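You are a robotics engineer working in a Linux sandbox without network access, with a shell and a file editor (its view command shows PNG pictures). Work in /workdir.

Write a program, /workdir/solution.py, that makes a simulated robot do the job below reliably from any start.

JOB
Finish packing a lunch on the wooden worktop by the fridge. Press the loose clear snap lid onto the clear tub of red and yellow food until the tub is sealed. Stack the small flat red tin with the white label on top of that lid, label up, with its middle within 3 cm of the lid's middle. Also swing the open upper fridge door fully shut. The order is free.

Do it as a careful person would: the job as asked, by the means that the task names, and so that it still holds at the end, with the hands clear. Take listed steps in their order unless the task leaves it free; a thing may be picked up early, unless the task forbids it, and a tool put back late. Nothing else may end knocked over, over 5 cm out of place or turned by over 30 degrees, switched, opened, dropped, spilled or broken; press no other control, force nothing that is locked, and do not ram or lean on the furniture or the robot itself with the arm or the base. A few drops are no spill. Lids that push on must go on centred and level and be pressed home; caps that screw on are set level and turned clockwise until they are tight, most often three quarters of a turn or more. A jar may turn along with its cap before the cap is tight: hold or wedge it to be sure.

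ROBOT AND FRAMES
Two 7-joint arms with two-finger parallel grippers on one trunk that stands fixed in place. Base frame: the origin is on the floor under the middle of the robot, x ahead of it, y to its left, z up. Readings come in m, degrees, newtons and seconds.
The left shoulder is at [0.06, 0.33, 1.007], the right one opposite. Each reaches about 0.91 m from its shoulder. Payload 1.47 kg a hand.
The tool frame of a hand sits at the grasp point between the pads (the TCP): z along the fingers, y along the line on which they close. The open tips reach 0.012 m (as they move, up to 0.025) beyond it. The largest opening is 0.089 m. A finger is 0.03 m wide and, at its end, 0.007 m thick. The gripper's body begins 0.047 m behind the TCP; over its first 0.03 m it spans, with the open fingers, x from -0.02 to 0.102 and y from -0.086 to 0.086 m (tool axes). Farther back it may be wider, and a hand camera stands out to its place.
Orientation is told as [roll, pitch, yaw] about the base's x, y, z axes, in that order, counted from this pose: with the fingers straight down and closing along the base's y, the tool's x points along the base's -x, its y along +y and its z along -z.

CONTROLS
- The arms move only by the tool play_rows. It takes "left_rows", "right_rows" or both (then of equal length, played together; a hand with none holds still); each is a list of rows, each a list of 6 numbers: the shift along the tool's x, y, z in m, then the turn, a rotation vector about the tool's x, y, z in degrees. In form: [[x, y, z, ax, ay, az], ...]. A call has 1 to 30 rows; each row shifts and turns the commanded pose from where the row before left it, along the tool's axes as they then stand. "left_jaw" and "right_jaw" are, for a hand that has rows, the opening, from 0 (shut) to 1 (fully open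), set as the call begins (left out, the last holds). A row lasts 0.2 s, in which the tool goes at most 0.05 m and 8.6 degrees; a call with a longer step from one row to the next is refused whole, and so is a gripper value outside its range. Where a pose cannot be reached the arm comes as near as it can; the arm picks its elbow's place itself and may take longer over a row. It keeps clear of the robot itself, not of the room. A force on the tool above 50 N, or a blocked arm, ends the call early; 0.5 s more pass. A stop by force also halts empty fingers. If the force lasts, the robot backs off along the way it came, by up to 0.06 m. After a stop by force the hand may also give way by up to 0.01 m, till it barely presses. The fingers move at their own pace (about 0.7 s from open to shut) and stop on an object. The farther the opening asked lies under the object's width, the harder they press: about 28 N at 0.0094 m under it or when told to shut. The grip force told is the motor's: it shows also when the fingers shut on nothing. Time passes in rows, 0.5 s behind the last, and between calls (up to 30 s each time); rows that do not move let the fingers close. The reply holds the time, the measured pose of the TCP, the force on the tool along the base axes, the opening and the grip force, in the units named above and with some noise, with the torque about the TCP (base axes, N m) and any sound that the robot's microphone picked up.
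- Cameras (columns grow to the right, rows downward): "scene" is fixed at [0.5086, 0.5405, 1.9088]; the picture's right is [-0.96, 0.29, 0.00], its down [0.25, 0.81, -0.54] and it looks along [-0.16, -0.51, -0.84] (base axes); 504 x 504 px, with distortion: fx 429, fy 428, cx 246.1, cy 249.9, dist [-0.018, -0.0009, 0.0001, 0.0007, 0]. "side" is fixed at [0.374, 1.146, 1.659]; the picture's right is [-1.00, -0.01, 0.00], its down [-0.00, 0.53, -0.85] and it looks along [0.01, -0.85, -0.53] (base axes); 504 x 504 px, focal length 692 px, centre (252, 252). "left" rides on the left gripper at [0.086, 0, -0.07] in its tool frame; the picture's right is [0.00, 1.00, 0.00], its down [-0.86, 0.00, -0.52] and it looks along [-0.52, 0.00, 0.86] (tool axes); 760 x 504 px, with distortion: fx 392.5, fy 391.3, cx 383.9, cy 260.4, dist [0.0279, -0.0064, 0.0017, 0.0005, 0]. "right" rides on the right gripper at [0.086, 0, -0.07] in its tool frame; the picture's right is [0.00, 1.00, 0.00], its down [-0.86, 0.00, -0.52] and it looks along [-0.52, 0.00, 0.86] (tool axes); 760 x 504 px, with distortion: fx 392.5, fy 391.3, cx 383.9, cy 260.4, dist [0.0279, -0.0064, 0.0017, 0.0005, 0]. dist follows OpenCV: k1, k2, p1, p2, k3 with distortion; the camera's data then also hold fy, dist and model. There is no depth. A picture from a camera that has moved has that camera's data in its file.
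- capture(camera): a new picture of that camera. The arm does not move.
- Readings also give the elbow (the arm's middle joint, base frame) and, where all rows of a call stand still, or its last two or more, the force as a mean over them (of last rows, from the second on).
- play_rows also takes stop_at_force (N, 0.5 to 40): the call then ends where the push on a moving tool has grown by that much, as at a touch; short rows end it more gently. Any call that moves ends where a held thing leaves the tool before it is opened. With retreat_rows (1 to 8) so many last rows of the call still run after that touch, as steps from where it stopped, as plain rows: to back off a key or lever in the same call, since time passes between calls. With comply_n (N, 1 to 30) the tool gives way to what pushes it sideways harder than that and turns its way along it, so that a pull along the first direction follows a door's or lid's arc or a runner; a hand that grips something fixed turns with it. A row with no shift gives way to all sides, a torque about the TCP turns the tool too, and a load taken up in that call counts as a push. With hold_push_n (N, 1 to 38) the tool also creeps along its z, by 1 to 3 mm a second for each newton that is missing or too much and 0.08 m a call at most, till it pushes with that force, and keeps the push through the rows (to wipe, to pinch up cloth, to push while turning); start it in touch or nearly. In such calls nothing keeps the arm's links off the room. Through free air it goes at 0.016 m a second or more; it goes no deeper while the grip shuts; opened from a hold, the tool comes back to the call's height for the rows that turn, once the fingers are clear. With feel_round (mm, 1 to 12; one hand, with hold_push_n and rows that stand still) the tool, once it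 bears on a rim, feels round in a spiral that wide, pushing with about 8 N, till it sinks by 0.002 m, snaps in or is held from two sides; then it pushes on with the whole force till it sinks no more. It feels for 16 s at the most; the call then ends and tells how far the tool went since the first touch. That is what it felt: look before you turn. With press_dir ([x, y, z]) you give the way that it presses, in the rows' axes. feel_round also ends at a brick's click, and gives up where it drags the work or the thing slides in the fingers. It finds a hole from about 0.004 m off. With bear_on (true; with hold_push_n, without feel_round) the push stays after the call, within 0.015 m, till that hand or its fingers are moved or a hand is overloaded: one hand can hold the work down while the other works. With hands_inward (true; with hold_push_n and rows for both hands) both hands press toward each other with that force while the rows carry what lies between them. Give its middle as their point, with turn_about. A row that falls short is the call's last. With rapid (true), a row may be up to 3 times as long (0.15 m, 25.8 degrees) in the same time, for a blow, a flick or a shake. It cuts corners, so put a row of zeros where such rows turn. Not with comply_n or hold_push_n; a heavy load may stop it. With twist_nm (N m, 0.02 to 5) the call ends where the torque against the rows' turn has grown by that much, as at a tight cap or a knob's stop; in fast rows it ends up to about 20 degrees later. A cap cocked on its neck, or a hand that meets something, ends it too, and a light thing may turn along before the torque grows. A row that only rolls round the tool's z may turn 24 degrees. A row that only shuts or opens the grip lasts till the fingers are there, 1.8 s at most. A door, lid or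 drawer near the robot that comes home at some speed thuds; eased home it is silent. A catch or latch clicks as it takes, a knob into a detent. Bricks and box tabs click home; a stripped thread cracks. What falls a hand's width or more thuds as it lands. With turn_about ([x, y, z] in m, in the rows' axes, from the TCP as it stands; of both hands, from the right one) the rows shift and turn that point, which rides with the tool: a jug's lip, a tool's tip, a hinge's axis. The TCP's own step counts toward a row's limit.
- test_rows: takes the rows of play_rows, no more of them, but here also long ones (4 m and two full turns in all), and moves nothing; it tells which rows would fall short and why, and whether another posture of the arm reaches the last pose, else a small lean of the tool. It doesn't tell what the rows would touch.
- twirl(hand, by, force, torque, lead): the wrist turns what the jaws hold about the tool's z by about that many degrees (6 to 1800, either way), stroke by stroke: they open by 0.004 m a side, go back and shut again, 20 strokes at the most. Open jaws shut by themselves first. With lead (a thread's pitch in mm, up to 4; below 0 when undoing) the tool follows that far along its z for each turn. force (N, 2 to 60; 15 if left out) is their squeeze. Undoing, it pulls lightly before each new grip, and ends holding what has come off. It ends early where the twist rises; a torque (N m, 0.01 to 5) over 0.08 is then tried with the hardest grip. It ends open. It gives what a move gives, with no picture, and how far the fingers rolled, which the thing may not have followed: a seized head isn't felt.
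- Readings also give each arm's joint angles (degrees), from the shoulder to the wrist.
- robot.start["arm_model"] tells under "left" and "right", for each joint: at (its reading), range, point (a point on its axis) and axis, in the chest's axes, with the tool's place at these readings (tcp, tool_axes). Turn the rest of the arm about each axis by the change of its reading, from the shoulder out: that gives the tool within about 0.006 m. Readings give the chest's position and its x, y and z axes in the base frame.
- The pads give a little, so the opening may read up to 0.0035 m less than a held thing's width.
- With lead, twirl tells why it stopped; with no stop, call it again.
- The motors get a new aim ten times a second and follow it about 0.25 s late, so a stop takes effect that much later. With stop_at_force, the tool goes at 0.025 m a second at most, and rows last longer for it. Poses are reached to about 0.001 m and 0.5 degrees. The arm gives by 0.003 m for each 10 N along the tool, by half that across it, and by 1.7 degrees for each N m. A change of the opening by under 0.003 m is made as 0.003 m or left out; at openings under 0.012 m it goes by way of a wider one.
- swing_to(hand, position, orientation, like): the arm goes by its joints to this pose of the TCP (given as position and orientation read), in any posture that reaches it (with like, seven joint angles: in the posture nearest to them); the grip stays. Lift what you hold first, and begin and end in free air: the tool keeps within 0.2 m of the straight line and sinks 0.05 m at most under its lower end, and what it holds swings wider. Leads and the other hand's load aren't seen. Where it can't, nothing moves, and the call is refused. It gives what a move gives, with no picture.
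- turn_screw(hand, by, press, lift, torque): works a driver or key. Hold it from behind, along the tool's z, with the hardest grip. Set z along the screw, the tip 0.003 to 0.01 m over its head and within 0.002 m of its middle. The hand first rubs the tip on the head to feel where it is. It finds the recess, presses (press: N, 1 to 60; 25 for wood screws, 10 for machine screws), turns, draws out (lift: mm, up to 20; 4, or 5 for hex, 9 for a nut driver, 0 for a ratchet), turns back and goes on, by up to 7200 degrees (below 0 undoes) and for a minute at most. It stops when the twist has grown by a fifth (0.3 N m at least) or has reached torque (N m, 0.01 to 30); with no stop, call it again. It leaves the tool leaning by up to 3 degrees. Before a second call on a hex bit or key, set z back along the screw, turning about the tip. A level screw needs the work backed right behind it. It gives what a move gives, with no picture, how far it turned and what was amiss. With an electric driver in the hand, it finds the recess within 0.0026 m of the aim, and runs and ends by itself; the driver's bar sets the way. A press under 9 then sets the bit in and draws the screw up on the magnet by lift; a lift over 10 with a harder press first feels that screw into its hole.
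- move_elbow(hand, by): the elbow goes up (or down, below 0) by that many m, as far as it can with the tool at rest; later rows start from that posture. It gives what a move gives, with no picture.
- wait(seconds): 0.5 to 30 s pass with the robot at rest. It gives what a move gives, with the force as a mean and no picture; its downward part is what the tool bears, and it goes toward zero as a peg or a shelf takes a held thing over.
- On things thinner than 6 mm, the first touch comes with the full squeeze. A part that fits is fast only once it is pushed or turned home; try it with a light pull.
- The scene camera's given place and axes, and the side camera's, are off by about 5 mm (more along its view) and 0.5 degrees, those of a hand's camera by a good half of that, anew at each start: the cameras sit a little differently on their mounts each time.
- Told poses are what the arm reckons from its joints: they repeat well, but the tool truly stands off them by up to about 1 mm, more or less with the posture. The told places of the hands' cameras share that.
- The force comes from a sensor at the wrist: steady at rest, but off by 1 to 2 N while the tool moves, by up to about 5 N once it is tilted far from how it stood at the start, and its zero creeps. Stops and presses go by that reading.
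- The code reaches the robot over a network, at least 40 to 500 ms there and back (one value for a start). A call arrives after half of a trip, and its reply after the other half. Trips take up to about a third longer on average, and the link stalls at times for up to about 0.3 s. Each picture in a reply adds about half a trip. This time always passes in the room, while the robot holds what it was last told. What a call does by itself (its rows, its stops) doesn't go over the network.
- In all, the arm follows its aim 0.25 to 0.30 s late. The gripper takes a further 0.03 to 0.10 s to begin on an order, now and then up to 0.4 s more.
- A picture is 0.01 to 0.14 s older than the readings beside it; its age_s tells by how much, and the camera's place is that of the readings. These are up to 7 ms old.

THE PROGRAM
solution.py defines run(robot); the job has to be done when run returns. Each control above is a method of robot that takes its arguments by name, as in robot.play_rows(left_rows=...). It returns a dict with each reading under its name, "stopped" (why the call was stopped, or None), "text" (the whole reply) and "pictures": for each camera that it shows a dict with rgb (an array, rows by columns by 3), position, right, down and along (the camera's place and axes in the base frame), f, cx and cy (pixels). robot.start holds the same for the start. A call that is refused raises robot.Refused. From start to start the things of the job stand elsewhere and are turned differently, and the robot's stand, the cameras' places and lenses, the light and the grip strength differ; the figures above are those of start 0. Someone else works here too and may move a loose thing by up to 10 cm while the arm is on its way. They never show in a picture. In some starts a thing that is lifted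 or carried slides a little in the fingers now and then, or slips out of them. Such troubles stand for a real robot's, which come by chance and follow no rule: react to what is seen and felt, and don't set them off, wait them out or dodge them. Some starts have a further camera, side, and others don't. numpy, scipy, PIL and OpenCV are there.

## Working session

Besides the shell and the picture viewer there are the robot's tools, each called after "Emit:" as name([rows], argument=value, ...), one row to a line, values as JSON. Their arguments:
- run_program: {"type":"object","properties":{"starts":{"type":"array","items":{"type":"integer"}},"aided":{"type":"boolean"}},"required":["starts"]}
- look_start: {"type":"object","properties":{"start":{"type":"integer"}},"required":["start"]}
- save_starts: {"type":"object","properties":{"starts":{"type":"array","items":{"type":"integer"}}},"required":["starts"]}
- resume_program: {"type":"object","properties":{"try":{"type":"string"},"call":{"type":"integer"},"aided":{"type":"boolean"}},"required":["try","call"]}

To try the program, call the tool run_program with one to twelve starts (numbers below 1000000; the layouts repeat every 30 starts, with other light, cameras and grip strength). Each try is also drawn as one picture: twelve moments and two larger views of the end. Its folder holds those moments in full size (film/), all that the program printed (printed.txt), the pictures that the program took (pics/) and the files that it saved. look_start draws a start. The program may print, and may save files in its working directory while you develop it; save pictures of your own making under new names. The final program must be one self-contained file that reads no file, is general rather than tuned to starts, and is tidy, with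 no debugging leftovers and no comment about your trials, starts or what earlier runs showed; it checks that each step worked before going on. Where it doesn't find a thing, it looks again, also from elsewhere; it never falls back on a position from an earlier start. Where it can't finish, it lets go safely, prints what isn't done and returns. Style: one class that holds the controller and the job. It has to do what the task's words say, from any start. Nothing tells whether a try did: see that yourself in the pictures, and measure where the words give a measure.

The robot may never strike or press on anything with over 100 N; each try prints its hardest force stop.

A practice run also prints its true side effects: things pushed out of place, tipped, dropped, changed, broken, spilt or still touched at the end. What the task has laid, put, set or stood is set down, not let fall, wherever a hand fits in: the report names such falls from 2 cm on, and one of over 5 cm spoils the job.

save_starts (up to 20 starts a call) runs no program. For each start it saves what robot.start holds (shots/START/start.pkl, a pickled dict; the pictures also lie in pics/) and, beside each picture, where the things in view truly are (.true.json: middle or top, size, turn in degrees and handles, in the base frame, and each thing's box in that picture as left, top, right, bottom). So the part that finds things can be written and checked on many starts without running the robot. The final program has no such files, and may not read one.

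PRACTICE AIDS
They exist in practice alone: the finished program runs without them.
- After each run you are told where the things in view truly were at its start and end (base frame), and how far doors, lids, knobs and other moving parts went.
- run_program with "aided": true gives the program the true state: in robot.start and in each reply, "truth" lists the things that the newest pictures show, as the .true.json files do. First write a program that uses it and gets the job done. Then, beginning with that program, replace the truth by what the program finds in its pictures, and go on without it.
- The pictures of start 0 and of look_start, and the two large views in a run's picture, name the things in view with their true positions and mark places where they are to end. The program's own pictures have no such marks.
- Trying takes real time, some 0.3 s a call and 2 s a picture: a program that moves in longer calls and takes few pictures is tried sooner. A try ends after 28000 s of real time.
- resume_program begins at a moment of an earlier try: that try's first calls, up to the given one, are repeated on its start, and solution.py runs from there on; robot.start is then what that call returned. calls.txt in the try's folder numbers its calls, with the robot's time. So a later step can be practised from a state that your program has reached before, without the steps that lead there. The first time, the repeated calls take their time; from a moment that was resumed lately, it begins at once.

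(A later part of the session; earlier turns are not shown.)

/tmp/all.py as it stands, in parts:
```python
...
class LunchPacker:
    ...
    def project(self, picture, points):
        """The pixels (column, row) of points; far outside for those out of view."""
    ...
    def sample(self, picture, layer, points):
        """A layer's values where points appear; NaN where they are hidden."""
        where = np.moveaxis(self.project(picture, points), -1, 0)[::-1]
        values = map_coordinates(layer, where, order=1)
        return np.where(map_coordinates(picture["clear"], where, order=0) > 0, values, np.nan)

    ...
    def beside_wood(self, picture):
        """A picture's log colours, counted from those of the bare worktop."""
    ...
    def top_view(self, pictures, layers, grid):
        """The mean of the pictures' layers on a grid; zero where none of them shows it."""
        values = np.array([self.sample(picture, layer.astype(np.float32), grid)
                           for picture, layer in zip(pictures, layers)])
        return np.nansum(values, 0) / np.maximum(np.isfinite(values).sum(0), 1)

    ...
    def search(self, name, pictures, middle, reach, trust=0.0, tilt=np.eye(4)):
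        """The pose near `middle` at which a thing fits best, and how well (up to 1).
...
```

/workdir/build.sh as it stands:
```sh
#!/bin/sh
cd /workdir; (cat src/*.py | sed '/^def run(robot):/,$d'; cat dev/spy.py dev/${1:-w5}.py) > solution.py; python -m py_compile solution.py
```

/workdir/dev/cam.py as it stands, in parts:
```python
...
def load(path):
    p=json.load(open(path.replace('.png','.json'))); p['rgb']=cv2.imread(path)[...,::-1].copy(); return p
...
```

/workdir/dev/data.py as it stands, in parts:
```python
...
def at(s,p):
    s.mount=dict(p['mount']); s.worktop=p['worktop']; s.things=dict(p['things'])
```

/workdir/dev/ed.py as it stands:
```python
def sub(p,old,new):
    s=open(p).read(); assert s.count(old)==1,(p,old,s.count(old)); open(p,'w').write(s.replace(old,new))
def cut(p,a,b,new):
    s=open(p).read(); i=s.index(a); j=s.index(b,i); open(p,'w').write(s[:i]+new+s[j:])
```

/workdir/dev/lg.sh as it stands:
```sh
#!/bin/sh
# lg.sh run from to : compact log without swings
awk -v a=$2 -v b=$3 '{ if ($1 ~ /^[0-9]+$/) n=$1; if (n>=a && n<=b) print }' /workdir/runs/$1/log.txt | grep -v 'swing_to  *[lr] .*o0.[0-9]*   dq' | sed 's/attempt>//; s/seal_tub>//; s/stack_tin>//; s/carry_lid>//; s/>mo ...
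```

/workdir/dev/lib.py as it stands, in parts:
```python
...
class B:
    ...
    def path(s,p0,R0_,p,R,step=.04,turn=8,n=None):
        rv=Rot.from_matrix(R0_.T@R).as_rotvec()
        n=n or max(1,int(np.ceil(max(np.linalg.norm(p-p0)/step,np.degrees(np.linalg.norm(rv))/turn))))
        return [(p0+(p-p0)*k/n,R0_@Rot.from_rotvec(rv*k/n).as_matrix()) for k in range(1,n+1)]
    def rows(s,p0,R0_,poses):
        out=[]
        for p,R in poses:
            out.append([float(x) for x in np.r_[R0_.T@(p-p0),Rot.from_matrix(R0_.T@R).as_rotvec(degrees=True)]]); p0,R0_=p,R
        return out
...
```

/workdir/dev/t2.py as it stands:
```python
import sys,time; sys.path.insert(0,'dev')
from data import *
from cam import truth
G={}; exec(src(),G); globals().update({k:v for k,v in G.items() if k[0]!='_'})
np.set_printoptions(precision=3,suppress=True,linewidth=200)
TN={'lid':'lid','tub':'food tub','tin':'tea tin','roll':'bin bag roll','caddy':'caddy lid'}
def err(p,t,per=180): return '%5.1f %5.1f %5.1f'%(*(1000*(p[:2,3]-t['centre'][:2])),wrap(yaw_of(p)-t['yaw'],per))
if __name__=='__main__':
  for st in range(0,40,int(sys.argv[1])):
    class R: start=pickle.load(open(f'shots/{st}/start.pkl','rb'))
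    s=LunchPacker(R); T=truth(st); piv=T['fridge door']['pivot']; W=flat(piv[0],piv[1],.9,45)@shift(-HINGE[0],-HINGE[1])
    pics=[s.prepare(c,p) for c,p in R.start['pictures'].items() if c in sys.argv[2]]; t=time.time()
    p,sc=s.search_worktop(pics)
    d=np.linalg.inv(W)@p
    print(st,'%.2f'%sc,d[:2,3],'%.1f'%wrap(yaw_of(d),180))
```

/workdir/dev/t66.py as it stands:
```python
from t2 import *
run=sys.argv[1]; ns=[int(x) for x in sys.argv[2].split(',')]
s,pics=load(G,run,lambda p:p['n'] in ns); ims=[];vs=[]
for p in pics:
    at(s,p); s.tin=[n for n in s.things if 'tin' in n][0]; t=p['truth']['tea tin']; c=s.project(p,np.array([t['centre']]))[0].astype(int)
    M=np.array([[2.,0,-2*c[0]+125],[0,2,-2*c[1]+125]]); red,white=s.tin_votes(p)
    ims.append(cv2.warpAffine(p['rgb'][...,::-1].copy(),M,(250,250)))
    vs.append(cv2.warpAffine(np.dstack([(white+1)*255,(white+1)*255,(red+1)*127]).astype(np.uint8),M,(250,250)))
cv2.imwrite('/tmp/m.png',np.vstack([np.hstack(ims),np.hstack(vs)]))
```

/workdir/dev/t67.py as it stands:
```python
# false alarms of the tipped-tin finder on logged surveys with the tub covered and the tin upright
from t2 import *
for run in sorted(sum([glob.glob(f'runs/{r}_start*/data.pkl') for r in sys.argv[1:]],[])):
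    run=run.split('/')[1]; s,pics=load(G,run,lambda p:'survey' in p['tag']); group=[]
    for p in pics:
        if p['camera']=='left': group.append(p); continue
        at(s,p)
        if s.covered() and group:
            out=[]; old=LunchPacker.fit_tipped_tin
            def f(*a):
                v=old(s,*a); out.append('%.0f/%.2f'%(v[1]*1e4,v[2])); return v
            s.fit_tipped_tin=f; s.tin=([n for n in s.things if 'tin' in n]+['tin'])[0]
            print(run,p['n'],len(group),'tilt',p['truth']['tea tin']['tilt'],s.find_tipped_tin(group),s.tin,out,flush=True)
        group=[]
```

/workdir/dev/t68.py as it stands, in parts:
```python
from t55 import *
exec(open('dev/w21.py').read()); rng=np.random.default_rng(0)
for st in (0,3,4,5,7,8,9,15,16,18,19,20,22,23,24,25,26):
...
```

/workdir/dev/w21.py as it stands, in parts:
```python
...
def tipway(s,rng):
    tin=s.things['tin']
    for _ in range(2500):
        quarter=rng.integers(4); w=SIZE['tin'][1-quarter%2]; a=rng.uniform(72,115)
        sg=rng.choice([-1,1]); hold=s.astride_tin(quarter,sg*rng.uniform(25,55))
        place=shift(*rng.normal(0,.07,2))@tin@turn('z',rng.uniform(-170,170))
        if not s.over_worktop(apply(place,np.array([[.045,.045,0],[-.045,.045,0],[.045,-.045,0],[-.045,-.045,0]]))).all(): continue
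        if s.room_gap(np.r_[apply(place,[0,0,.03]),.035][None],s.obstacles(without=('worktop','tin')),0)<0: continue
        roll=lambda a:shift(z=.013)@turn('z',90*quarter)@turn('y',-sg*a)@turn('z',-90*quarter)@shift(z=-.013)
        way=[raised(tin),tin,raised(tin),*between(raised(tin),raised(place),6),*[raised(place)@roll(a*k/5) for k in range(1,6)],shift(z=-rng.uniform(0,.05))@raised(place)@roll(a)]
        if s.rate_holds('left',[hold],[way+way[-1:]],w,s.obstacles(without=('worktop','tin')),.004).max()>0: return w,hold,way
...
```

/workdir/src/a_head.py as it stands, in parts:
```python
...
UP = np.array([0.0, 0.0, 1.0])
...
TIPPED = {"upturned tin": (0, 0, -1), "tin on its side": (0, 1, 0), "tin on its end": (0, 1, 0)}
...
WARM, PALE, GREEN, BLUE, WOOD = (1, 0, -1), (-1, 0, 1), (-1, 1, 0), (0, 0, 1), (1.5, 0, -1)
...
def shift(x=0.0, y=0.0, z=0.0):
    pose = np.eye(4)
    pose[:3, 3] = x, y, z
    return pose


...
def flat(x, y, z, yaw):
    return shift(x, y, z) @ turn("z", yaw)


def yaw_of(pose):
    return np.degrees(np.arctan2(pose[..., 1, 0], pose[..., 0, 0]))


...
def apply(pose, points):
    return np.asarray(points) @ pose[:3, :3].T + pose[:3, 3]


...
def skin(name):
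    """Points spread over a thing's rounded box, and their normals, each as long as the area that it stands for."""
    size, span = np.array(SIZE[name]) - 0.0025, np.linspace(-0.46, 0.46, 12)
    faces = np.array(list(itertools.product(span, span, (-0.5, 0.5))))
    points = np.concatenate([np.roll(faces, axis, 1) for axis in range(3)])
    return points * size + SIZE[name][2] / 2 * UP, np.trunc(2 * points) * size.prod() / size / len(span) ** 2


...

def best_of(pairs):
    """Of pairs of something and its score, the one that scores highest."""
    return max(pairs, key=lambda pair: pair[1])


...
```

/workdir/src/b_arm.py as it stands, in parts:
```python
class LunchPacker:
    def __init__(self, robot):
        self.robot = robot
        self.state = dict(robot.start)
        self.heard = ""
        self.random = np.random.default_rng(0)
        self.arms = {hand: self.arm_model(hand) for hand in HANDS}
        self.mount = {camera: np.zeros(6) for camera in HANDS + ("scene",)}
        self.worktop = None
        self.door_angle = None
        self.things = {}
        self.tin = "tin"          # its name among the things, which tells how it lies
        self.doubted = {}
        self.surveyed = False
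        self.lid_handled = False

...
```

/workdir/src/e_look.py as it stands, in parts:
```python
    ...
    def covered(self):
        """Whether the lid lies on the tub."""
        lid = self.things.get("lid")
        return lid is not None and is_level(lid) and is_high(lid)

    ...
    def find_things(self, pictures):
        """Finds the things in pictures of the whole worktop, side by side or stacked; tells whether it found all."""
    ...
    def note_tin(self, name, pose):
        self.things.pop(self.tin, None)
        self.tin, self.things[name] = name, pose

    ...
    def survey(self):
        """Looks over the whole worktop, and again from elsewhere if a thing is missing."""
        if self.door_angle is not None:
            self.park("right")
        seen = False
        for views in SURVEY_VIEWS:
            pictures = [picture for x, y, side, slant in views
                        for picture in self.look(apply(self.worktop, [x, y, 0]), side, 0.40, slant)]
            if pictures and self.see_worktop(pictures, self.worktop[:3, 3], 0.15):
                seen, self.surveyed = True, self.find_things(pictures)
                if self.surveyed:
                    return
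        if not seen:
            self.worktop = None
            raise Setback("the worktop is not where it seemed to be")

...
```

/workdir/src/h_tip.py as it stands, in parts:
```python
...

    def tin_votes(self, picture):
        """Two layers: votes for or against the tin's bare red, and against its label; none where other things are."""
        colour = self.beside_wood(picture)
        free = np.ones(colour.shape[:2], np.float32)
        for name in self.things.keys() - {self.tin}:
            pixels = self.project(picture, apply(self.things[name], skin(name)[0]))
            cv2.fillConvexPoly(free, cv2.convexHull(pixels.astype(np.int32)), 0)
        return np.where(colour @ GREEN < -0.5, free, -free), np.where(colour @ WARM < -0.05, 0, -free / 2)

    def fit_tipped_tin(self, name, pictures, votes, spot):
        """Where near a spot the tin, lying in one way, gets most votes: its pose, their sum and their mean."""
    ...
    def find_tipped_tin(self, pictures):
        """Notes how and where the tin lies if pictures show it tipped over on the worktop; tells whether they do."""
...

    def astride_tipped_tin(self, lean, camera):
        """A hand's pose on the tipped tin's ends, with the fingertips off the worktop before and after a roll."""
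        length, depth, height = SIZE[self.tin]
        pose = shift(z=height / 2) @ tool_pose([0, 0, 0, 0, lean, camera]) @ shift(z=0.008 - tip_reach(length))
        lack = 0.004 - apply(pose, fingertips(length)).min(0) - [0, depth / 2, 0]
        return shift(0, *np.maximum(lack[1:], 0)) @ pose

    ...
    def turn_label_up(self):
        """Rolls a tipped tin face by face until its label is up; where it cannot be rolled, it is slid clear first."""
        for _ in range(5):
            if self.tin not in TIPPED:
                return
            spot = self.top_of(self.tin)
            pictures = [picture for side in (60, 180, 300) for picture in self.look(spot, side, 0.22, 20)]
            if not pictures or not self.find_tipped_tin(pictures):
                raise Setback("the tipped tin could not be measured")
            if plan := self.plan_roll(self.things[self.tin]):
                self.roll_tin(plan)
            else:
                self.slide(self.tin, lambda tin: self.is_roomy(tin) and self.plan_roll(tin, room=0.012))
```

```bash
cd /workdir; cp dev/final_v2.py solution.py; for r in 408:355:378 416:232:254; do IFS=: read s a b <<<"$r"; echo == $s; dev/lg.sh 071_start$s $a $b 200 | grep -v 'search\|refine' | sed 's/tub \[[^]]*\] [-0-9.]* t[0-9]* //; s/ lid \[.*//' | cut -c1-150; done; echo == 408 not caught; dev/lg.sh 071_start408 112 190 200 | grep -v 'search\|refine' | sed 's/tub \[[^]]*\] [-0-9.]* t[0-9]* //; s/ lid \[.*//; s/turn_label_up>//; s/g>roll_tin>//' | cut -c1-150 | awk '!/look left/ || $0!=p {print} {p=$0}' | head -70
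```

```text
== 408
355 turn_label_up>g>roll_tin>survey>look left tin [0.565,0.042,0.913] -160.0 t0
356 turn_label_up>g>roll_tin>survey>find_things>align_scene scene tin [0.565,0.042,0.913] -160.0 t0
358 tip>measure>look left tin [0.565,0.042,0.913] -160.0 t0
361 tip>measure>look left tin [0.565,0.042,0.913] -160.0 t0
363 t984 tip>take_tin>set_jaw  l [0.5555,0.0751,1.0504] F[0.1,-0.6,-0.5] o0.0776   
365 tip>take_tin left tin [0.565,0.042,0.913] -160.0 t0
366 t989 tip>take_tin><genexpr>>feel_way {'stop_at_force': 5} l [0.5641,0.0438,0.9637] F[0.0,0.0,-0.3] o0.0776   
367 t992 tip>take_tin><genexpr>>feel_way {'stop_at_force': 5} l [0.5643,0.0437,0.9296] F[0.1,0.0,-0.3] o0.0776   
368 t994 tip>take_tin  l [0.5643,0.0438,0.9296] F[0.1,-0.3,0.2] o0.0660   
369 t1001 tip  l [0.5489,0.0322,1.0089] F[0.6,-0.8,-0.6] o0.0660   
370 t1003 tip  l [0.547,0.0298,0.9546] F[1.0,-0.5,-0.5] o0.0660   
371 t1005 tip>set_jaw  l [0.5469,0.0296,0.9547] F[0.9,-0.5,-0.2] o0.0861  thud,thud 
372 t1007 tip  l [0.5462,0.0299,1.0355] F[1.2,-0.8,-0.5] o0.0861   
373 t1009 tip>look>set_jaw  l [0.5463,0.03,1.0351] F[1.1,-0.8,-0.5] o0.0000   
376 tip>look left tin [0.242,0.142,0.023] -128.0 t90 [0.0,0.046]
377 tip scene tin [0.242,0.142,0.023] -128.0 t90 [0.0,0.046]
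== 416
232 survey>look left tin [0.546,0.122,0.913] -177.0 t0
233 survey>find_things>align_scene scene tin [0.546,0.122,0.913] -177.0 t0
235 tip>measure>look left tin [0.546,0.122,0.913] -177.0 t0
238 tip>measure>look left tin [0.546,0.122,0.913] -177.0 t0
240 t519 tip>take_tin>set_jaw  l [0.5358,0.1575,1.0508] F[0.3,0.1,0.5] o0.0776   
242 tip>take_tin left tin [0.546,0.122,0.913] -177.0 t0
243 t525 tip>take_tin><genexpr>>feel_way {'stop_at_force': 5} l [0.5456,0.1261,0.9642] F[0.1,0.0,0.7] o0.0776   
244 t527 tip>take_tin><genexpr>>feel_way {'stop_at_force': 5} l [0.5449,0.1256,0.9285] F[-0.2,-0.1,0.6] o0.0776   
245 t530 tip>take_tin  l [0.5449,0.1257,0.9288] F[-0.2,0.1,1.1] o0.0660   
246 t537 tip  l [0.5735,0.0464,0.9732] F[2.3,0.1,-1.3] o0.0660   
247 t539 tip>set_jaw  l [0.5734,0.0463,0.9733] F[2.2,0.1,-0.7] o0.0860  thud,thud 
248 t540 tip  l [0.5732,0.0465,1.0531] F[2.0,0.1,-0.8] o0.0860   
249 t543 tip>look>set_jaw  l [0.5732,0.0465,1.0531] F[2.0,0.1,-0.9] o0.0000   
252 tip>look left tin [0.278,0.149,0.013] 110.0 t180 [0.0,0.026]
253 tip scene tin [0.278,0.149,0.013] 110.0 t180 [0.0,0.026]
== 408 not caught
112 tip scene tin [0.611,0.11,0.913] 36.0 t180
115 survey>look left tin [0.611,0.11,0.913] 36.0 t180
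117 survey>look left tin [0.611,0.11,0.913] 36.0 t180
120 survey>look left tin [0.611,0.11,0.913] 36.0 t180
121 survey>find_things>align_scene scene tin [0.611,0.11,0.913] 36.0 t180
   # fit upturned tin [0.6118 0.1079 0.9   ] -143.4 sum 42.7 mean 0.91
   # fit tin on its side [0.611  0.1103 0.9   ] -144.1 sum 34.1 mean 0.82
   # fit tin on its end [0.5966 0.1129 0.9   ] -142.8 sum 27.5 mean 0.79
123 look left tin [0.611,0.11,0.913] 36.0 t180
127 look left tin [0.611,0.11,0.913] 36.0 t180
130 look left tin [0.611,0.11,0.913] 36.0 t180
   # fit upturned tin [0.6127 0.1111 0.9   ] -144.8 sum 70.4 mean 0.90
   # fit tin on its side [0.6129 0.1077 0.9   ] -157.1 sum 38.6 mean 0.69
   # fit tin on its end [0.6079 0.1134 0.9   ] 58.6 sum 28.7 mean 0.72
132 t291 slide>lower {'stop_at_force': 3} l [0.6132,0.1108,0.9508] F[-0.3,-0.3,0.3] o0.0000 STOP 15 (left hand)
133 t298 slide {'hold_push_n': 3} l [0.614,0.0515,0.9508] F[0.2,1.4,3.3] o0.0000   
134 t300 slide>stand_back  l [0.6134,0.0512,1.0291] F[0.1,-0.3,-0.1] o0.0000   
137 slide>stand_back>survey>look left tin [0.612,0.051,0.913] 36.0 t180
139 slide>stand_back>survey>look left tin [0.612,0.051,0.913] 36.0 t180
142 slide>stand_back>survey>look left tin [0.612,0.051,0.913] 36.0 t180
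143 slide>stand_back>survey>find_things>align_scene scene tin [0.612,0.051,0.913] 36.0 t180
   # fit upturned tin [0.6119 0.049  0.9   ] 35.8 sum 60.1 mean 0.97
   # fit tin on its side [0.6075 0.0537 0.9   ] -142.4 sum 48.1 mean 0.87
   # fit tin on its end [0.6042 0.057  0.9   ] -145.2 sum 35.7 mean 0.73
145 look left tin [0.612,0.051,0.913] 36.0 t180
149 look left tin [0.612,0.051,0.913] 36.0 t180
152 look left tin [0.612,0.051,0.913] 36.0 t180
   # fit upturned tin [0.6095 0.0495 0.9   ] -145.4 sum 76.8 mean 0.89
   # fit tin on its side [0.6121 0.0498 0.9   ] 54.6 sum 39.8 mean 0.73
   # fit tin on its end [0.6143 0.0512 0.9   ] 58.1 sum 29.6 mean 0.65
   # roll upturned tin left [-0. -0. 90.] [0.6184 0.0583 0.9946] tilt 75 spin 100
154 t354 take_tin>set_jaw  l [0.6068,0.0501,1.0572] F[-0.3,-0.3,-0.4] o0.0776   
156 t359 take_tin><genexpr>>feel_way {'stop_at_force': 5} l [0.6094,0.0494,0.9596] F[-0.3,0.0,-0.4] o0.0776   
157 t361 take_tin><genexpr>>feel_way {'stop_at_force': 5} l [0.6088,0.0494,0.9255] F[0.1,-0.3,-0.1] o0.0776   
158 t364 take_tin  l [0.609,0.0494,0.926] F[0.5,-0.8,1.9] o0.0660   
159 t370 g>roll_tin  l [0.6014,0.0415,1.0003] F[0.6,0.0,-0.3] o0.0660   
160 t375 release_tin>lower {'stop_at_force': 3} l [0.6022,0.0421,0.9294] F[1.3,-0.3,0.3] o0.0660 STOP 21 (left hand)
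161 t377 release_tin>set_jaw  l [0.6022,0.0421,0.9294] F[0.9,-0.3,0.0] o0.0780   
162 t379 release_tin  l [0.6018,0.0421,0.9899] F[1.0,0.0,0.0] o0.0780   
164 t382 survey>look>set_jaw  l [0.6019,0.0422,0.9897] F[1.1,-0.1,0.0] o0.0000   
168 survey>look left tin [0.606,0.046,0.923] 135.0 t90
170 survey>look left tin [0.606,0.046,0.923] 135.0 t90
173 survey>look left tin [0.606,0.046,0.923] 135.0 t90
174 survey>find_things>align_scene scene tin [0.606,0.046,0.923] 135.0 t90
   # fit upturned tin [0.6099 0.038  0.9   ] -45.4 sum 8.0 mean 0.14
   # fit tin on its side [0.6043 0.0431 0.9   ] 134.5 sum 22.0 mean 0.53
   # fit tin on its end [0.599  0.0503 0.9   ] -49.2 sum 21.5 mean 0.56
176 look left tin [0.606,0.046,0.923] 135.0 t90
179 look left tin [0.606,0.046,0.923] 135.0 t90
181 look left tin [0.606,0.046,0.923] 135.0 t90
   # fit upturned tin [0.6042 0.0473 0.9   ] 134.8 sum 16.7 mean 0.19
   # fit tin on its side [0.6057 0.0442 0.9   ] -44.9 sum 40.1 mean 0.77
   # fit tin on its end [0.6045 0.0475 0.9   ] -45.9 sum 21.6 mean 0.52
   # roll tin on its side left [-0. -0. 90.] [0.6214 0.0599 1.002 ] tilt 75 spin 0
183 t437 take_tin>set_jaw  l [0.5985,0.0449,1.077] F[0.1,-0.4,-0.6] o0.0776   
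185 t442 take_tin><genexpr>>feel_way {'stop_at_force': 5} l [0.609,0.0473,0.9697] F[0.3,-0.7,-0.3] o0.0776   
186 t445 take_tin><genexpr>>feel_way {'stop_at_force': 5} l [0.6097,0.0487,0.9347] F[0.3,-0.3,-0.6] o0.0776   
187 t447 take_tin  l [0.6097,0.0487,0.9349] F[0.3,-0.4,-0.5] o0.0536   
188 t449 release_tin>set_jaw  l [0.6097,0.0487,0.9349] F[0.3,-0.3,-0.5] o0.0776   
189 t452 release_tin  l [0.6094,0.0487,0.9944] F[-0.1,-0.7,-0.4] o0.0776   
```

```bash
cd /workdir; dev/lg.sh 071_start408 189 256 200 | grep -v 'search\|refine' | sed 's/tub \[[^]]*\] [-0-9.]* t[0-9]* //; s/ lid \[.*//; s/turn_label_up>//; s/g>roll_tin>//' | cut -c1-130 | grep -v 'survey>look\|set_jaw' | head -40; python dev/t66.py 071_start408 168,170,173,176,179,181
```

```text
189 t452 release_tin  l [0.6094,0.0487,0.9944] F[-0.1,-0.7,-0.4] o0.0776   
200 survey>find_things>align_scene scene tin [0.524,0.055,0.923] 139.0 t90
   # fit upturned tin [0.5258 0.0447 0.9   ] 128.4 sum -1.4 mean -0.02
   # fit tin on its side [0.5244 0.0525 0.9   ] -41.2 sum 26.2 mean 0.57
   # fit tin on its end [0.5173 0.0601 0.9   ] -41.7 sum 11.4 mean 0.27
202 look left tin [0.524,0.055,0.923] 139.0 t90
206 look left tin [0.524,0.055,0.923] 139.0 t90
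209 look left tin [0.524,0.055,0.923] 139.0 t90
   # fit upturned tin [0.5247 0.053  0.9   ] -41.9 sum 21.5 mean 0.25
   # fit tin on its side [0.5246 0.0524 0.9   ] -39.4 sum 43.4 mean 0.82
   # fit tin on its end [0.5268 0.0522 0.9   ] -42.8 sum 26.2 mean 0.60
211 t524 slide>lower {'stop_at_force': 3} l [0.5252,0.0524,0.9709] F[0.1,-0.3,0.1] o0.0000 STOP 16 (left hand)
212 t530 slide {'hold_push_n': 3} l [0.565,0.033,0.9707] F[-0.4,0.3,2.4] o0.0000   
213 t532 slide>stand_back  l [0.5645,0.0332,1.05] F[0.2,-0.3,0.2] o0.0000   
224 slide>stand_back>survey>find_things>align_scene scene tin [0.564,0.035,0.923] 139.0 t90
   # fit upturned tin [0.5693 0.0266 0.9   ] -41.5 sum -0.1 mean -0.00
   # fit tin on its side [0.5642 0.0329 0.9   ] -41.5 sum 23.2 mean 0.62
   # fit tin on its end [0.5572 0.039  0.9   ] 139.0 sum 13.9 mean 0.35
226 look left tin [0.564,0.035,0.923] 139.0 t90
230 look left tin [0.564,0.035,0.923] 139.0 t90
233 look left tin [0.564,0.035,0.923] 139.0 t90
   # fit upturned tin [0.5666 0.0376 0.9   ] -40.5 sum 17.8 mean 0.21
   # fit tin on its side [0.5645 0.033  0.9   ] -40.1 sum 40.7 mean 0.76
   # fit tin on its end [0.5658 0.0334 0.9   ] -43.2 sum 24.9 mean 0.57
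   # roll tin on its side left [-0. 12. 90.] [0.5793 0.0506 1.008 ] tilt 90 spin 0
237 t597 take_tin><genexpr>>feel_way {'stop_at_force': 5} l [0.5707,0.0405,0.9691] F[0.0,-0.5,-0.2] o0.0780   
238 t600 take_tin><genexpr>>feel_way {'stop_at_force': 5} l [0.5702,0.04,0.935] F[0.3,-0.6,0.0] o0.0780   
239 t602 take_tin  l [0.5702,0.0401,0.9354] F[0.6,-0.6,0.6] o0.0660   
240 t606 g>roll_tin  l [0.5566,0.024,1.0174] F[1.3,-0.3,0.0] o0.0660   
241 t612 release_tin>lower {'stop_at_force': 3} l [0.5568,0.0234,0.9218] F[1.7,-0.1,0.8] o0.0660 STOP 26 (left hand)
243 t617 release_tin  l [0.5566,0.0237,0.9821] F[1.4,-0.1,-0.1] o0.0780   
255 survey>find_things>align_scene scene tin [0.564,0.033,0.913] 140.0 t0
```

View /tmp/m.png

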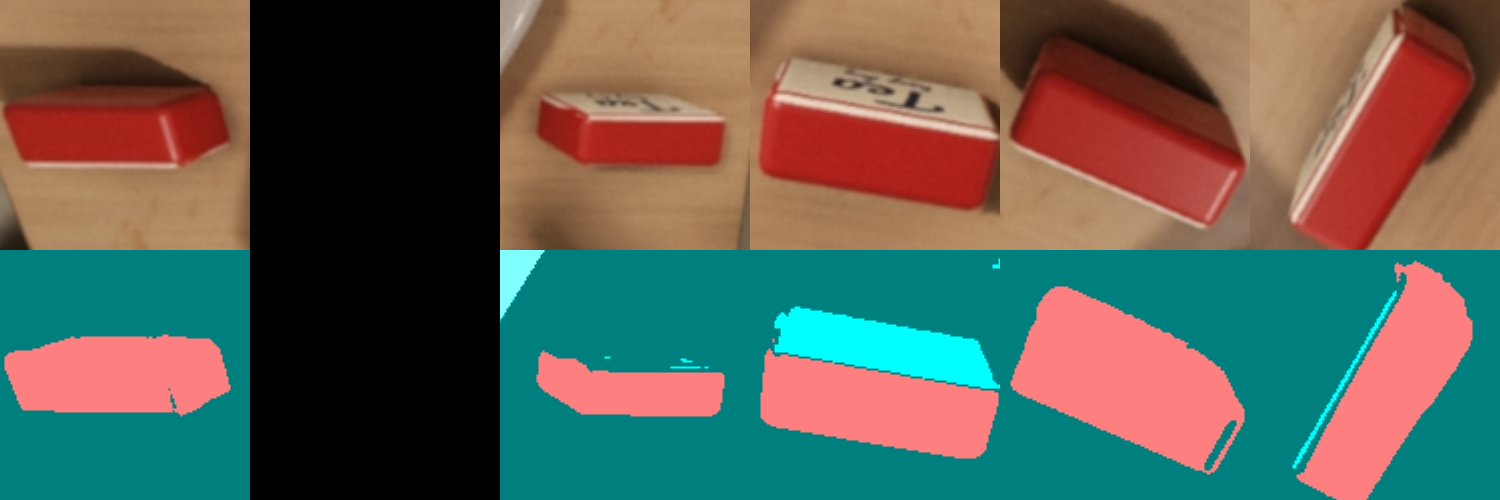

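```bash
cd /workdir; cat > dev/t69.py <<'EOF'
# margins of the tipped-tin finder on run 071; argv[1] = weight of the label votes
from t2 import *
W=float(sys.argv[1]); rows=[]
for run in sorted(glob.glob('runs/071_start*/data.pkl')):
    run=run.split('/')[1]; s,pics=load(G,run,lambda p:'survey' in p['tag'] or p['tag'].split('>')[-3:-1]==['turn_label_up','look']); group=[]
    def votes(p):
        a,b=LunchPacker.tin_votes(s,p); return a,b*W
    s.tin_votes=votes
    def ev(kind):
        p=group[-1]; at(s,p); t=p['truth']['tea tin']
        if not s.covered() or t['centre'][2]<.8: return
        out={}
        def f(*a):
            v=LunchPacker.fit_tipped_tin(s,*a); out[a[0]]=v; return v
        s.fit_tipped_tin=f; s.tin=([n for n in s.things if 'tin' in n]+['tin'])[0]; got=s.find_tipped_tin(group)
        true='tin' if t['tilt']<10 else 'upturned tin' if t['tilt']>170 else 'tin on its side' if t['centre'][2]<.928 else 'tin on its end'
        if not out: rows.append((kind,true,'none',-1,0,0,0,run,p['n'])); return
        o=sorted(out,key=lambda n:-out[n][1]); b=out[o[0]]
        rows.append((kind,true,o[0] if got else 'none',b[2],1e4*(b[1]-out[o[1]][1]),1e3*np.linalg.norm(b[0][:2,3]-t['centre'][:2]),yaw_of(b[0]),run,p['n']))
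    for p in pics:
        if p['camera']=='scene':
            if group: ev('survey')
            group=[]
        else:
            if group and 'survey' not in group[-1]['tag'] and 'survey' in p['tag']: ev('close'); group=[]
            group.append(p)
    del pics
pickle.dump(rows,open(f'/tmp/rows{W}.pkl','wb'))
for key in sorted({r[:3] for r in rows}):
    a=np.array([r[3:6] for r in rows if r[:3]==key]); print(key,len(a),'mean %.2f..%.2f lead>=%.1f err<=%.1f'%(a[:,0].min(),a[:,0].max(),a[:,1].min(),a[:,2].max()))
EOF
(python dev/t69.py 1 > /tmp/o1 2>&1 & python dev/t69.py 0 > /tmp/o0 2>&1; wait); echo with; cat /tmp/o1; echo without; cat /tmp/o0; python - <<'EOF'
import pickle
a,b=[pickle.load(open(f'/tmp/rows{w}.pkl','rb')) for w in (1.0,0.0)]
for x,y in zip(a,b):
    if x[1] in('tin on its side','tin on its end') and abs((x[6]-y[6]+180)%360-180)>20: print(x,y[2:7])
EOF
```

```text
with
('close', 'tin on its end', 'tin on its end') 9 mean 0.58..0.81 lead>=8.7 err<=2.7
('close', 'tin on its end', 'upturned tin') 3 mean 0.90..0.92 lead>=32.4 err<=75.4
('close', 'tin on its side', 'tin on its side') 22 mean 0.64..0.89 lead>=5.4 err<=3.4
('close', 'upturned tin', 'upturned tin') 13 mean 0.74..0.92 lead>=30.4 err<=2.9
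('survey', 'tin', 'none') 30 mean -1.00..-0.86 lead>=0.0 err<=11.7
('survey', 'tin on its end', 'none') 3 mean 0.35..0.43 lead>=6.0 err<=8.7
('survey', 'tin on its end', 'tin on its end') 7 mean 0.53..0.94 lead>=6.1 err<=2.8
('survey', 'tin on its end', 'upturned tin') 3 mean 0.95..0.96 lead>=27.7 err<=75.7
('survey', 'tin on its side', 'tin on its side') 22 mean 0.57..0.94 lead>=1.2 err<=5.7
('survey', 'upturned tin', 'upturned tin') 13 mean 0.89..0.98 lead>=7.2 err<=5.2
without
('close', 'tin on its end', 'tin on its end') 9 mean 0.61..0.86 lead>=7.7 err<=2.6
('close', 'tin on its end', 'upturned tin') 3 mean 0.90..0.92 lead>=30.7 err<=75.4
('close', 'tin on its side', 'tin on its side') 22 mean 0.73..0.94 lead>=5.5 err<=3.4
('close', 'upturned tin', 'upturned tin') 13 mean 0.74..0.92 lead>=29.3 err<=2.9
('survey', 'tin', 'none') 30 mean -1.00..-0.39 lead>=0.0 err<=54.3
('survey', 'tin on its end', 'tin on its end') 10 mean 0.57..0.94 lead>=5.0 err<=8.2
('survey', 'tin on its end', 'upturned tin') 3 mean 0.95..0.96 lead>=27.7 err<=75.7
('survey', 'tin on its side', 'tin on its side') 22 mean 0.75..0.94 lead>=6.8 err<=5.6
('survey', 'upturned tin', 'upturned tin') 13 mean 0.89..0.98 lead>=7.2 err<=5.2
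('close', 'tin on its side', 'tin on its side', np.float64(0.8889945689480475), np.float64(5.770378453439273), np.float64(0.4640467613739201), np.float64(132.60707137505622), '071_start398', 148) ('tin on its side', np.float64(0.9362896988109356), np.float64(5.854956932218571), np.float64(0.4484764495462065), np.float64(-47.59678679313758))
('survey', 'tin on its side', 'tin on its side', np.float64(0.6790581824082965), np.float64(1.2341359642260157), np.float64(0.8804314383225672), np.float64(-14.931569873855489), '071_start405', 326) ('tin on its side', np.float64(0.868476596812698), np.float64(7.682717444685129), np.float64(1.0154269599532286), np.float64(162.41643664681132))
```

```bash
cd /workdir; cat > /tmp/e4.py <<'EOF'
import sys; sys.path.insert(0,'dev')
from ed import *
h='src/h_tip.py'
cut(h,"    def tin_votes(","    def astride_tipped_tin(",'''    def red_votes(self, picture):
        """1 where a picture shows the tin's bare red and -1 where it does not; 0 where other things are."""
        votes = np.where(self.beside_wood(picture) @ GREEN < -0.5, 1.0, -1.0)
        for name in self.things.keys() - {self.tin}:
            pixels = self.project(picture, apply(self.things[name], skin(name)[0]))
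            cv2.fillConvexPoly(votes, cv2.convexHull(pixels.astype(np.int32)), 0)
        return votes

    def fit_tipped_tin(self, name, pictures, votes, spot):
        """Where near a spot the red faces of a tin that lies so get most votes: its pose, their sum and their mean."""
        points, normals = skin(name)
        red = normals @ TIPPED[name] <= 0

        def count(numbers):
            pose, total, area = shift(*spot) @ flat(*numbers[:2], 0, numbers[2]), 0.0, 1e-4
            for picture, layer in zip(pictures, votes):
                sights = apply(np.linalg.inv(pose), picture["position"]) - points
                areas = red * np.maximum((sights * normals).sum(1), 0) / np.linalg.norm(sights, axis=1)
                values = np.nan_to_num(self.sample(picture, layer, apply(pose, points)))
                total, area = total + values @ areas, area + np.abs(values) @ areas
            return pose, total, total / area

        searches = [differential_evolution(lambda numbers: -count(numbers)[1], [(-0.03, 0.03)] * 2 + [yaws],
                                           seed=0, polish=False) for yaws in ((0, 180), (180, 360))]
        return best_of(count(search.x) for search in searches)

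    def find_tipped_tin(self, pictures):
        """Notes how and where the tin lies if pictures show it tipped over on the worktop; tells whether they do."""
        votes = [self.red_votes(picture) for picture in pictures]
        grid = apply(self.worktop, np.mgrid[-0.22:0.22:111j, -0.34:0.34:171j, 0.025:0.025:1j][..., 0].T)
        patch = cv2.blur(self.top_view(pictures, [layer > 0 for layer in votes], grid), (11, 11))
        if patch.max() < 0.2:
            return False
        spot = grid.reshape(-1, 3)[patch.argmax()] - 0.025 * UP
        pose, _, mean, name = best_of((*self.fit_tipped_tin(name, pictures, votes, spot), name) for name in TIPPED)
        if mean > 0.35:
            self.note_tin(name, pose)
        return mean > 0.35

''')
sub('src/a_head.py','''def best_of(pairs):
    """Of pairs of something and its score, the one that scores highest."""
    return max(pairs, key=lambda pair: pair[1])''','''def best_of(entries):
    """Of entries that begin with something and its score, the one that scores highest."""
    return max(entries, key=lambda entry: entry[1])''')
t='dev/t69.py'
cut(t,"    def votes(p):","    def ev(","")
EOF
python /tmp/e4.py; awk 'length>120{print FILENAME": "FNR}' src/*.py; (python dev/t69.py 2 > /tmp/o2 2>&1 & python dev/t67.py 058 059 060 062 063 064 065 > /tmp/o3 2>&1; wait); cat /tmp/o2; grep -c False /tmp/o3; grep -v '\[\]' /tmp/o3 | cut -c1-100; python - <<'EOF'
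import pickle
a,b=[pickle.load(open(f'/tmp/rows{w}.pkl','rb')) for w in (1.0,2.0)]
for x,y in zip(a,b):
    if x[1] in('tin on its side','tin on its end') and y[2]!='upturned tin' and abs((x[6]-y[6]+180)%360-180)>20: print(x[0],x[-2:],'%.0f -> %.0f'%(x[6],y[6]))
EOF
```

```text
('close', 'tin on its end', 'tin on its end') 9 mean 0.61..0.86 lead>=7.7 err<=2.7
('close', 'tin on its end', 'upturned tin') 3 mean 0.90..0.93 lead>=29.8 err<=74.8
('close', 'tin on its side', 'tin on its side') 22 mean 0.73..0.94 lead>=5.5 err<=3.4
('close', 'upturned tin', 'upturned tin') 13 mean 0.74..0.92 lead>=28.6 err<=3.0
('survey', 'tin', 'none') 30 mean -1.00..-0.34 lead>=0.0 err<=56.2
('survey', 'tin on its end', 'tin on its end') 10 mean 0.57..0.94 lead>=5.2 err<=8.2
('survey', 'tin on its end', 'upturned tin') 3 mean 0.95..0.96 lead>=27.7 err<=75.7
('survey', 'tin on its side', 'tin on its side') 22 mean 0.75..0.94 lead>=6.6 err<=5.9
('survey', 'upturned tin', 'upturned tin') 13 mean 0.89..0.98 lead>=7.2 err<=5.1
25
058_start291 121 3 tilt 0 False tin ['-32/-0.52', '-4/-0.16', '-6/-0.27']
060_start320 125 3 tilt 0 False tin ['-31/-0.51', '-4/-0.14', '-6/-0.26']
062_start327 189 3 tilt 0 False tin ['-22/-0.61', '-9/-0.52', '-9/-0.55']
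062_start328 124 3 tilt 0 False tin ['-31/-0.51', '-7/-0.26', '-8/-0.37']
062_start332 123 3 tilt 0 False tin ['-33/-0.55', '-7/-0.26', '-8/-0.34']
063_start357 114 3 tilt 0 False tin ['-38/-0.61', '-12/-0.41', '-15/-0.56']
063_start357 188 3 tilt 0 False tin ['-37/-0.60', '-13/-0.42', '-15/-0.56']
065_start369 126 3 tilt 0 False tin ['-31/-0.51', '-11/-0.41', '-12/-0.55']
close ('071_start398', 148) 133 -> -48
survey ('071_start405', 326) -15 -> 163
```

```bash
cd /workdir; dev/lg.sh 071_start398 138 175 200 | grep 'fit tin on its side\|# roll\|look left' | sed 's/tub \[[^]]*\] [-0-9.]* t[0-9]* //; s/ lid \[.*//; s/turn_label_up>//; s/g>roll_tin>//' | cut -c1-130; cat > dev/t66.py <<'EOF'
from t2 import *
run=sys.argv[1]; a,b=[int(x) for x in sys.argv[2].split(',')]
s,pics=load(G,run,lambda p:a<=p['n']<=b and p['camera']=='left'); ims=[];vs=[]
for p in pics:
    at(s,p); s.tin=[n for n in s.things if 'tin' in n][0]; t=p['truth']['tea tin']; c=s.project(p,np.array([t['centre']]))[0].astype(int)
    M=np.array([[1.5,0,-1.5*c[0]+125],[0,1.5,-1.5*c[1]+125]]); red=s.red_votes(p); print(p['n'],p['position'])
    ims.append(cv2.warpAffine(p['rgb'][...,::-1].copy(),M,(250,250)))
    vs.append(cv2.warpAffine(np.dstack([(red+1)*127]*3).astype(np.uint8),M,(250,250)))
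cv2.imwrite('/tmp/m.png',np.vstack([np.hstack(ims),np.hstack(vs)]))
EOF
python dev/t66.py 071_start398 138,152
```

```text
140 survey>look left tin [0.654,-0.024,0.923] 132.0 t90
142 survey>look left tin [0.654,-0.024,0.923] 132.0 t90
145 survey>look left tin [0.654,-0.024,0.923] 132.0 t90
   # fit tin on its side [ 0.6537 -0.0242  0.9   ] 131.4 sum 31.4 mean 0.77
148 look left tin [0.654,-0.024,0.923] 132.0 t90
   # fit tin on its side [ 0.6539 -0.0245  0.9   ] 132.6 sum 14.3 mean 0.89
   # roll tin on its side right [-0. 60. 90.] [ 0.5992 -0.0379  0.9965] tilt 60 spin 0
169 survey>look left tin [0.614,-0.023,0.913] 133.0 t0
171 survey>look left tin [0.614,-0.023,0.913] 133.0 t0
174 survey>look left tin [0.614,-0.023,0.913] 133.0 t0
   # fit tin on its side [0.5859 0.0118 0.9   ] 40.6 sum -21.9 mean -0.55
140 [0.427 0.123 1.271]
142 [0.612 0.153 1.285]
145 [0.554 0.251 1.3  ]
148 [ 0.684 -0.032  1.165]
```

View /tmp/m.png

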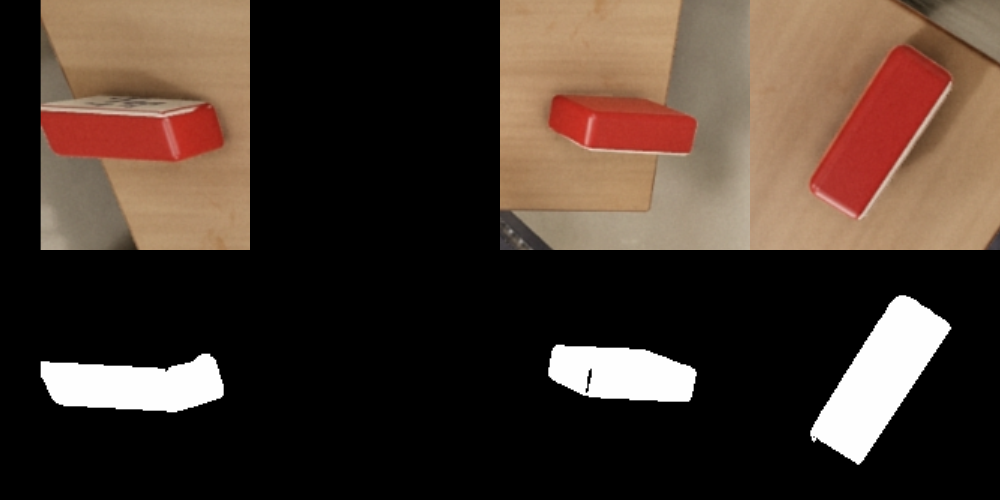

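```bash
cd /workdir; cat > /tmp/e5.py <<'EOF'
import sys; sys.path.insert(0,'dev')
from ed import *
sub('src/h_tip.py','''            if not pictures or not self.find_tipped_tin(pictures):''','''            if not self.find_tipped_tin(self.overview + pictures):''')
sub('src/b_arm.py','''        self.doubted = {}
''','''        self.doubted = {}
        self.overview = []        # the newest pictures of the whole worktop
''')
sub('src/e_look.py','''                seen, self.surveyed = True, self.find_things(pictures)
''','''                seen, self.overview, self.surveyed = True, pictures, self.find_things(pictures)
''')
t='dev/t69.py'
sub(t,"got=s.find_tipped_tin(group)","got=s.find_tipped_tin(group+(last if kind=='close' else []))")
sub(t,"            if group: ev('survey')\n","            if group: ev('survey'); last=group\n")
EOF
python /tmp/e5.py; python dev/t69.py 3; python - <<'EOF'
import pickle
a,b=[pickle.load(open(f'/tmp/rows{w}.pkl','rb')) for w in (1.0,3.0)]
for x,y in zip(a,b):
    if x[1] in('tin on its side','tin on its end') and y[2]!='upturned tin' and abs((x[6]-y[6]+180)%360-180)>6: print(x[0],x[-2:],'%.0f -> %.0f'%(x[6],y[6]))
EOF
cat src/h_tip.py | sed -n 44,110p
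```

```text
Still running in the background as job /tmp/bash_jobs.1000/32b51d9c5349 (pid 12245).
```

```bash
cat /tmp/bash_jobs.1000/32b51d9c5349/stdout /tmp/bash_jobs.1000/32b51d9c5349/stderr
```

```text
('close', 'tin on its end', 'tin on its end') 9 mean 0.73..0.88 lead>=20.5 err<=2.4
('close', 'tin on its end', 'upturned tin') 3 mean 0.92..0.96 lead>=62.5 err<=75.9
('close', 'tin on its side', 'tin on its side') 22 mean 0.77..0.91 lead>=14.7 err<=3.3
('close', 'upturned tin', 'upturned tin') 13 mean 0.83..0.95 lead>=37.7 err<=2.8
('survey', 'tin', 'none') 30 mean -1.00..-0.34 lead>=0.0 err<=56.2
('survey', 'tin on its end', 'tin on its end') 10 mean 0.57..0.94 lead>=5.2 err<=8.2
('survey', 'tin on its end', 'upturned tin') 3 mean 0.95..0.96 lead>=27.7 err<=75.7
('survey', 'tin on its side', 'tin on its side') 22 mean 0.75..0.94 lead>=6.6 err<=5.9
('survey', 'upturned tin', 'upturned tin') 13 mean 0.89..0.98 lead>=7.2 err<=5.1
survey ('071_start405', 326) -15 -> 163
survey ('071_start408', 284) 87 -> 80
        """A hand's pose on the tipped tin's ends, with the fingertips off the worktop before and after a roll."""
        length, depth, height = SIZE[self.tin]
        pose = shift(z=height / 2) @ tool_pose([0, 0, 0, 0, lean, camera]) @ shift(z=0.008 - tip_reach(length))
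        lack = 0.004 - apply(pose, fingertips(length)).min(0) - [0, depth / 2, 0]
        return shift(0, *np.maximum(lack[1:], 0)) @ pose

    def is_roomy(self, spot):
        """Whether the tin could lie at a spot in any way, well within the worktop and clear of the other things."""
        return not any(self.crowding(self.tin, spot @ turn("z", side) @ shift(0.02)) for side in range(0, 360, 60))

    def plan_roll(self, tin, room=0.004):
        """A hand, hold and way for rolling the tipped tin well past its balance, its y side coming up; or None."""
        length, depth, height = SIZE[self.tin]
        boxes, spins = self.obstacles(without=("worktop", self.tin)), np.arange(-175, 176, 25)
        holds = [self.astride_tipped_tin(*way) for way in itertools.product(range(0, 61, 12), (90, 270))]
        spots = itertools.islice(filter(self.is_roomy, (shift(*offset) @ tin for offset in NEARBY)), 0, 20, 4)
        angles = [angle for angle in (90, 75, 60) if angle > np.degrees(np.arctan2(depth, height)) + 12]
        starts = [tin, tin @ turn("z", 180)] if self.tin == "upturned tin" else [tin]
        for spot, angle, start in itertools.product(spots, angles, starts):
            rolls = [shift(z=height / 2) @ turn("x", part) @ shift(z=-height / 2) for part in np.linspace(0, angle, 7)]
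            ends = [flat(*spot[:3, 3], yaw_of(start) + spin) for spin in spins]
            ways = [[raised(start), *between(raised(start), raised(end), 6)] @ np.array(rolls) for end in ends]
            down = shift(z=-CARRY_HEIGHT - apply(rolls[-1], [0, -depth / 2, 0])[2])
            carries = [[way[0], start, *way, down @ way[-1], way[-1]] for way in ways]
            for hand in HANDS:
                merit = self.rate_holds(hand, holds, carries, length, boxes, room) - 2e-5 * np.abs(spins)
                hold, spin = np.unravel_index(merit.argmax(), merit.shape)
                if merit.max() > -np.inf:
                    return dict(hand=hand, width=length, hold=holds[hold], start=start, way=ways[spin])
        return None

    def roll_tin(self, plan):
        """Lifts the tipped tin, turns it and sets it down on its next face."""
        try:
            self.take_tin(plan)
            self.move({plan["hand"]: plan["way"] @ plan["hold"]}, stride=0.015)
        finally:
            self.release_tin(plan)
        self.survey()

    def turn_label_up(self):
        """Rolls a tipped tin face by face until its label is up; where it cannot be rolled, it is slid clear first."""
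        for _ in range(5):
            if self.tin not in TIPPED:
                return
            spot = self.top_of(self.tin)
            pictures = [picture for side in (60, 180, 300) for picture in self.look(spot, side, 0.22, 20)]
            if not self.find_tipped_tin(self.overview + pictures):
                raise Setback("the tipped tin could not be measured")
            if plan := self.plan_roll(self.things[self.tin]):
                self.roll_tin(plan)
            else:
                self.slide(self.tin, lambda tin: self.is_roomy(tin) and self.plan_roll(tin, room=0.012))
```

```bash
cd /workdir; dev/lg.sh 071_start393 316 365 200 | grep -v 'search\|refine\|# fit tin on' | sed 's/tub \[[^]]*\] [-0-9.]* t[0-9]* //; s/ lid \[.*//; s/turn_label_up>//; s/g>roll_tin>//' | cut -c1-120 | head -30; python - <<'EOF'
import sys; sys.path.insert(0,'dev')
from ed import *
w='dev/w21.py'
sub(w,"SEED=0","SEED=1")
sub(w,"np.array([[.045,.045,0],[-.045,.045,0],[.045,-.045,0],[-.045,-.045,0]])","np.array([[.06,.06,0],[-.06,.06,0],[.06,-.06,0],[-.06,-.06,0]])")
sub(w,"done==4","done==3")
EOF
./build.sh w21
```

```text
316 t791 tip  l [0.5433,0.1312,0.9609] F[-0.3,0.4,-0.6] o0.0659   
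317 t793 tip>set_jaw  l [0.5434,0.1312,0.961] F[-0.2,0.4,-0.1] o0.0861   
318 t795 tip  l [0.5435,0.1314,1.0408] F[-0.2,0.1,-0.1] o0.0861   
319 t797 tip>look>set_jaw  l [0.5436,0.1314,1.0405] F[-0.2,0.1,-0.3] o0.0000   
323 tip>look left tin [0.557,0.138,0.954] -65.0 t81 [0.929,0.978]
324 tip scene tin [0.557,0.138,0.954] -65.0 t81 [0.929,0.978]
327 survey>look left tin [0.557,0.138,0.954] -65.0 t81 [0.929,0.978]
329 survey>look left tin [0.557,0.138,0.954] -65.0 t81 [0.929,0.978]
332 survey>look left tin [0.557,0.138,0.954] -65.0 t81 [0.929,0.978]
333 survey>find_things>align_scene scene tin [0.557,0.138,0.954] -65.0 t81 [0.929,0.978]
   # fit upturned tin [0.5046 0.1015 0.9   ] -65.9 sum 73.0 mean 0.96
335 look left tin [0.557,0.138,0.954] -65.0 t81 [0.929,0.978]
339 look left tin [0.557,0.138,0.954] -65.0 t81 [0.929,0.978]
342 look left tin [0.557,0.138,0.954] -65.0 t81 [0.929,0.978]
   # fit upturned tin [0.506  0.0999 0.9   ] 112.5 sum 79.8 mean 0.92
   # roll upturned tin left [ 0. 48. 90.] [0.494  0.0949 0.998 ] tilt 90 spin 0
344 t855 take_tin>set_jaw  l [0.4994,0.103,1.0567] F[-0.6,1.4,0.4] o0.0781   
347 t862 take_tin><genexpr>>feel_way {'stop_at_force': 5} l [0.4982,0.0972,0.9625] F[-0.5,0.3,0.1] o0.0781   
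348 t864 take_tin><genexpr>>feel_way {'stop_at_force': 5} l [0.4978,0.0957,0.9287] F[-0.4,0.4,0.4] o0.0781   
349 t867 take_tin  l [0.4979,0.0956,0.9282] F[-0.3,0.4,0.8] o0.0659   
350 t871 g>roll_tin  l [0.5205,0.1056,1.008] F[-0.3,1.4,0.3] o0.0659   
351 t876 release_tin>lower {'stop_at_force': 3} l [0.5208,0.1061,0.9312] F[0.2,1.2,1.2] o0.0659 STOP 21 (left hand)
352 t878 release_tin>set_jaw  l [0.5208,0.1061,0.9312] F[-0.1,1.2,0.9] o0.0781   
353 t880 release_tin  l [0.5209,0.1068,0.9913] F[-0.4,1.3,0.6] o0.0781   
355 t884 survey>look>set_jaw  l [0.5208,0.1067,0.9911] F[-0.4,1.3,0.6] o0.0000   
358 survey>look left tin [0.507,0.101,0.923] -68.0 t90
360 survey>look left tin [0.507,0.101,0.923] -68.0 t90
363 survey>look left tin [0.507,0.101,0.923] -68.0 t90
364 survey>find_things>align_scene scene tin [0.507,0.101,0.923] -68.0 t90
   # fit upturned tin [0.5115 0.0985 0.9   ] 99.6 sum 8.9 mean 0.12
```

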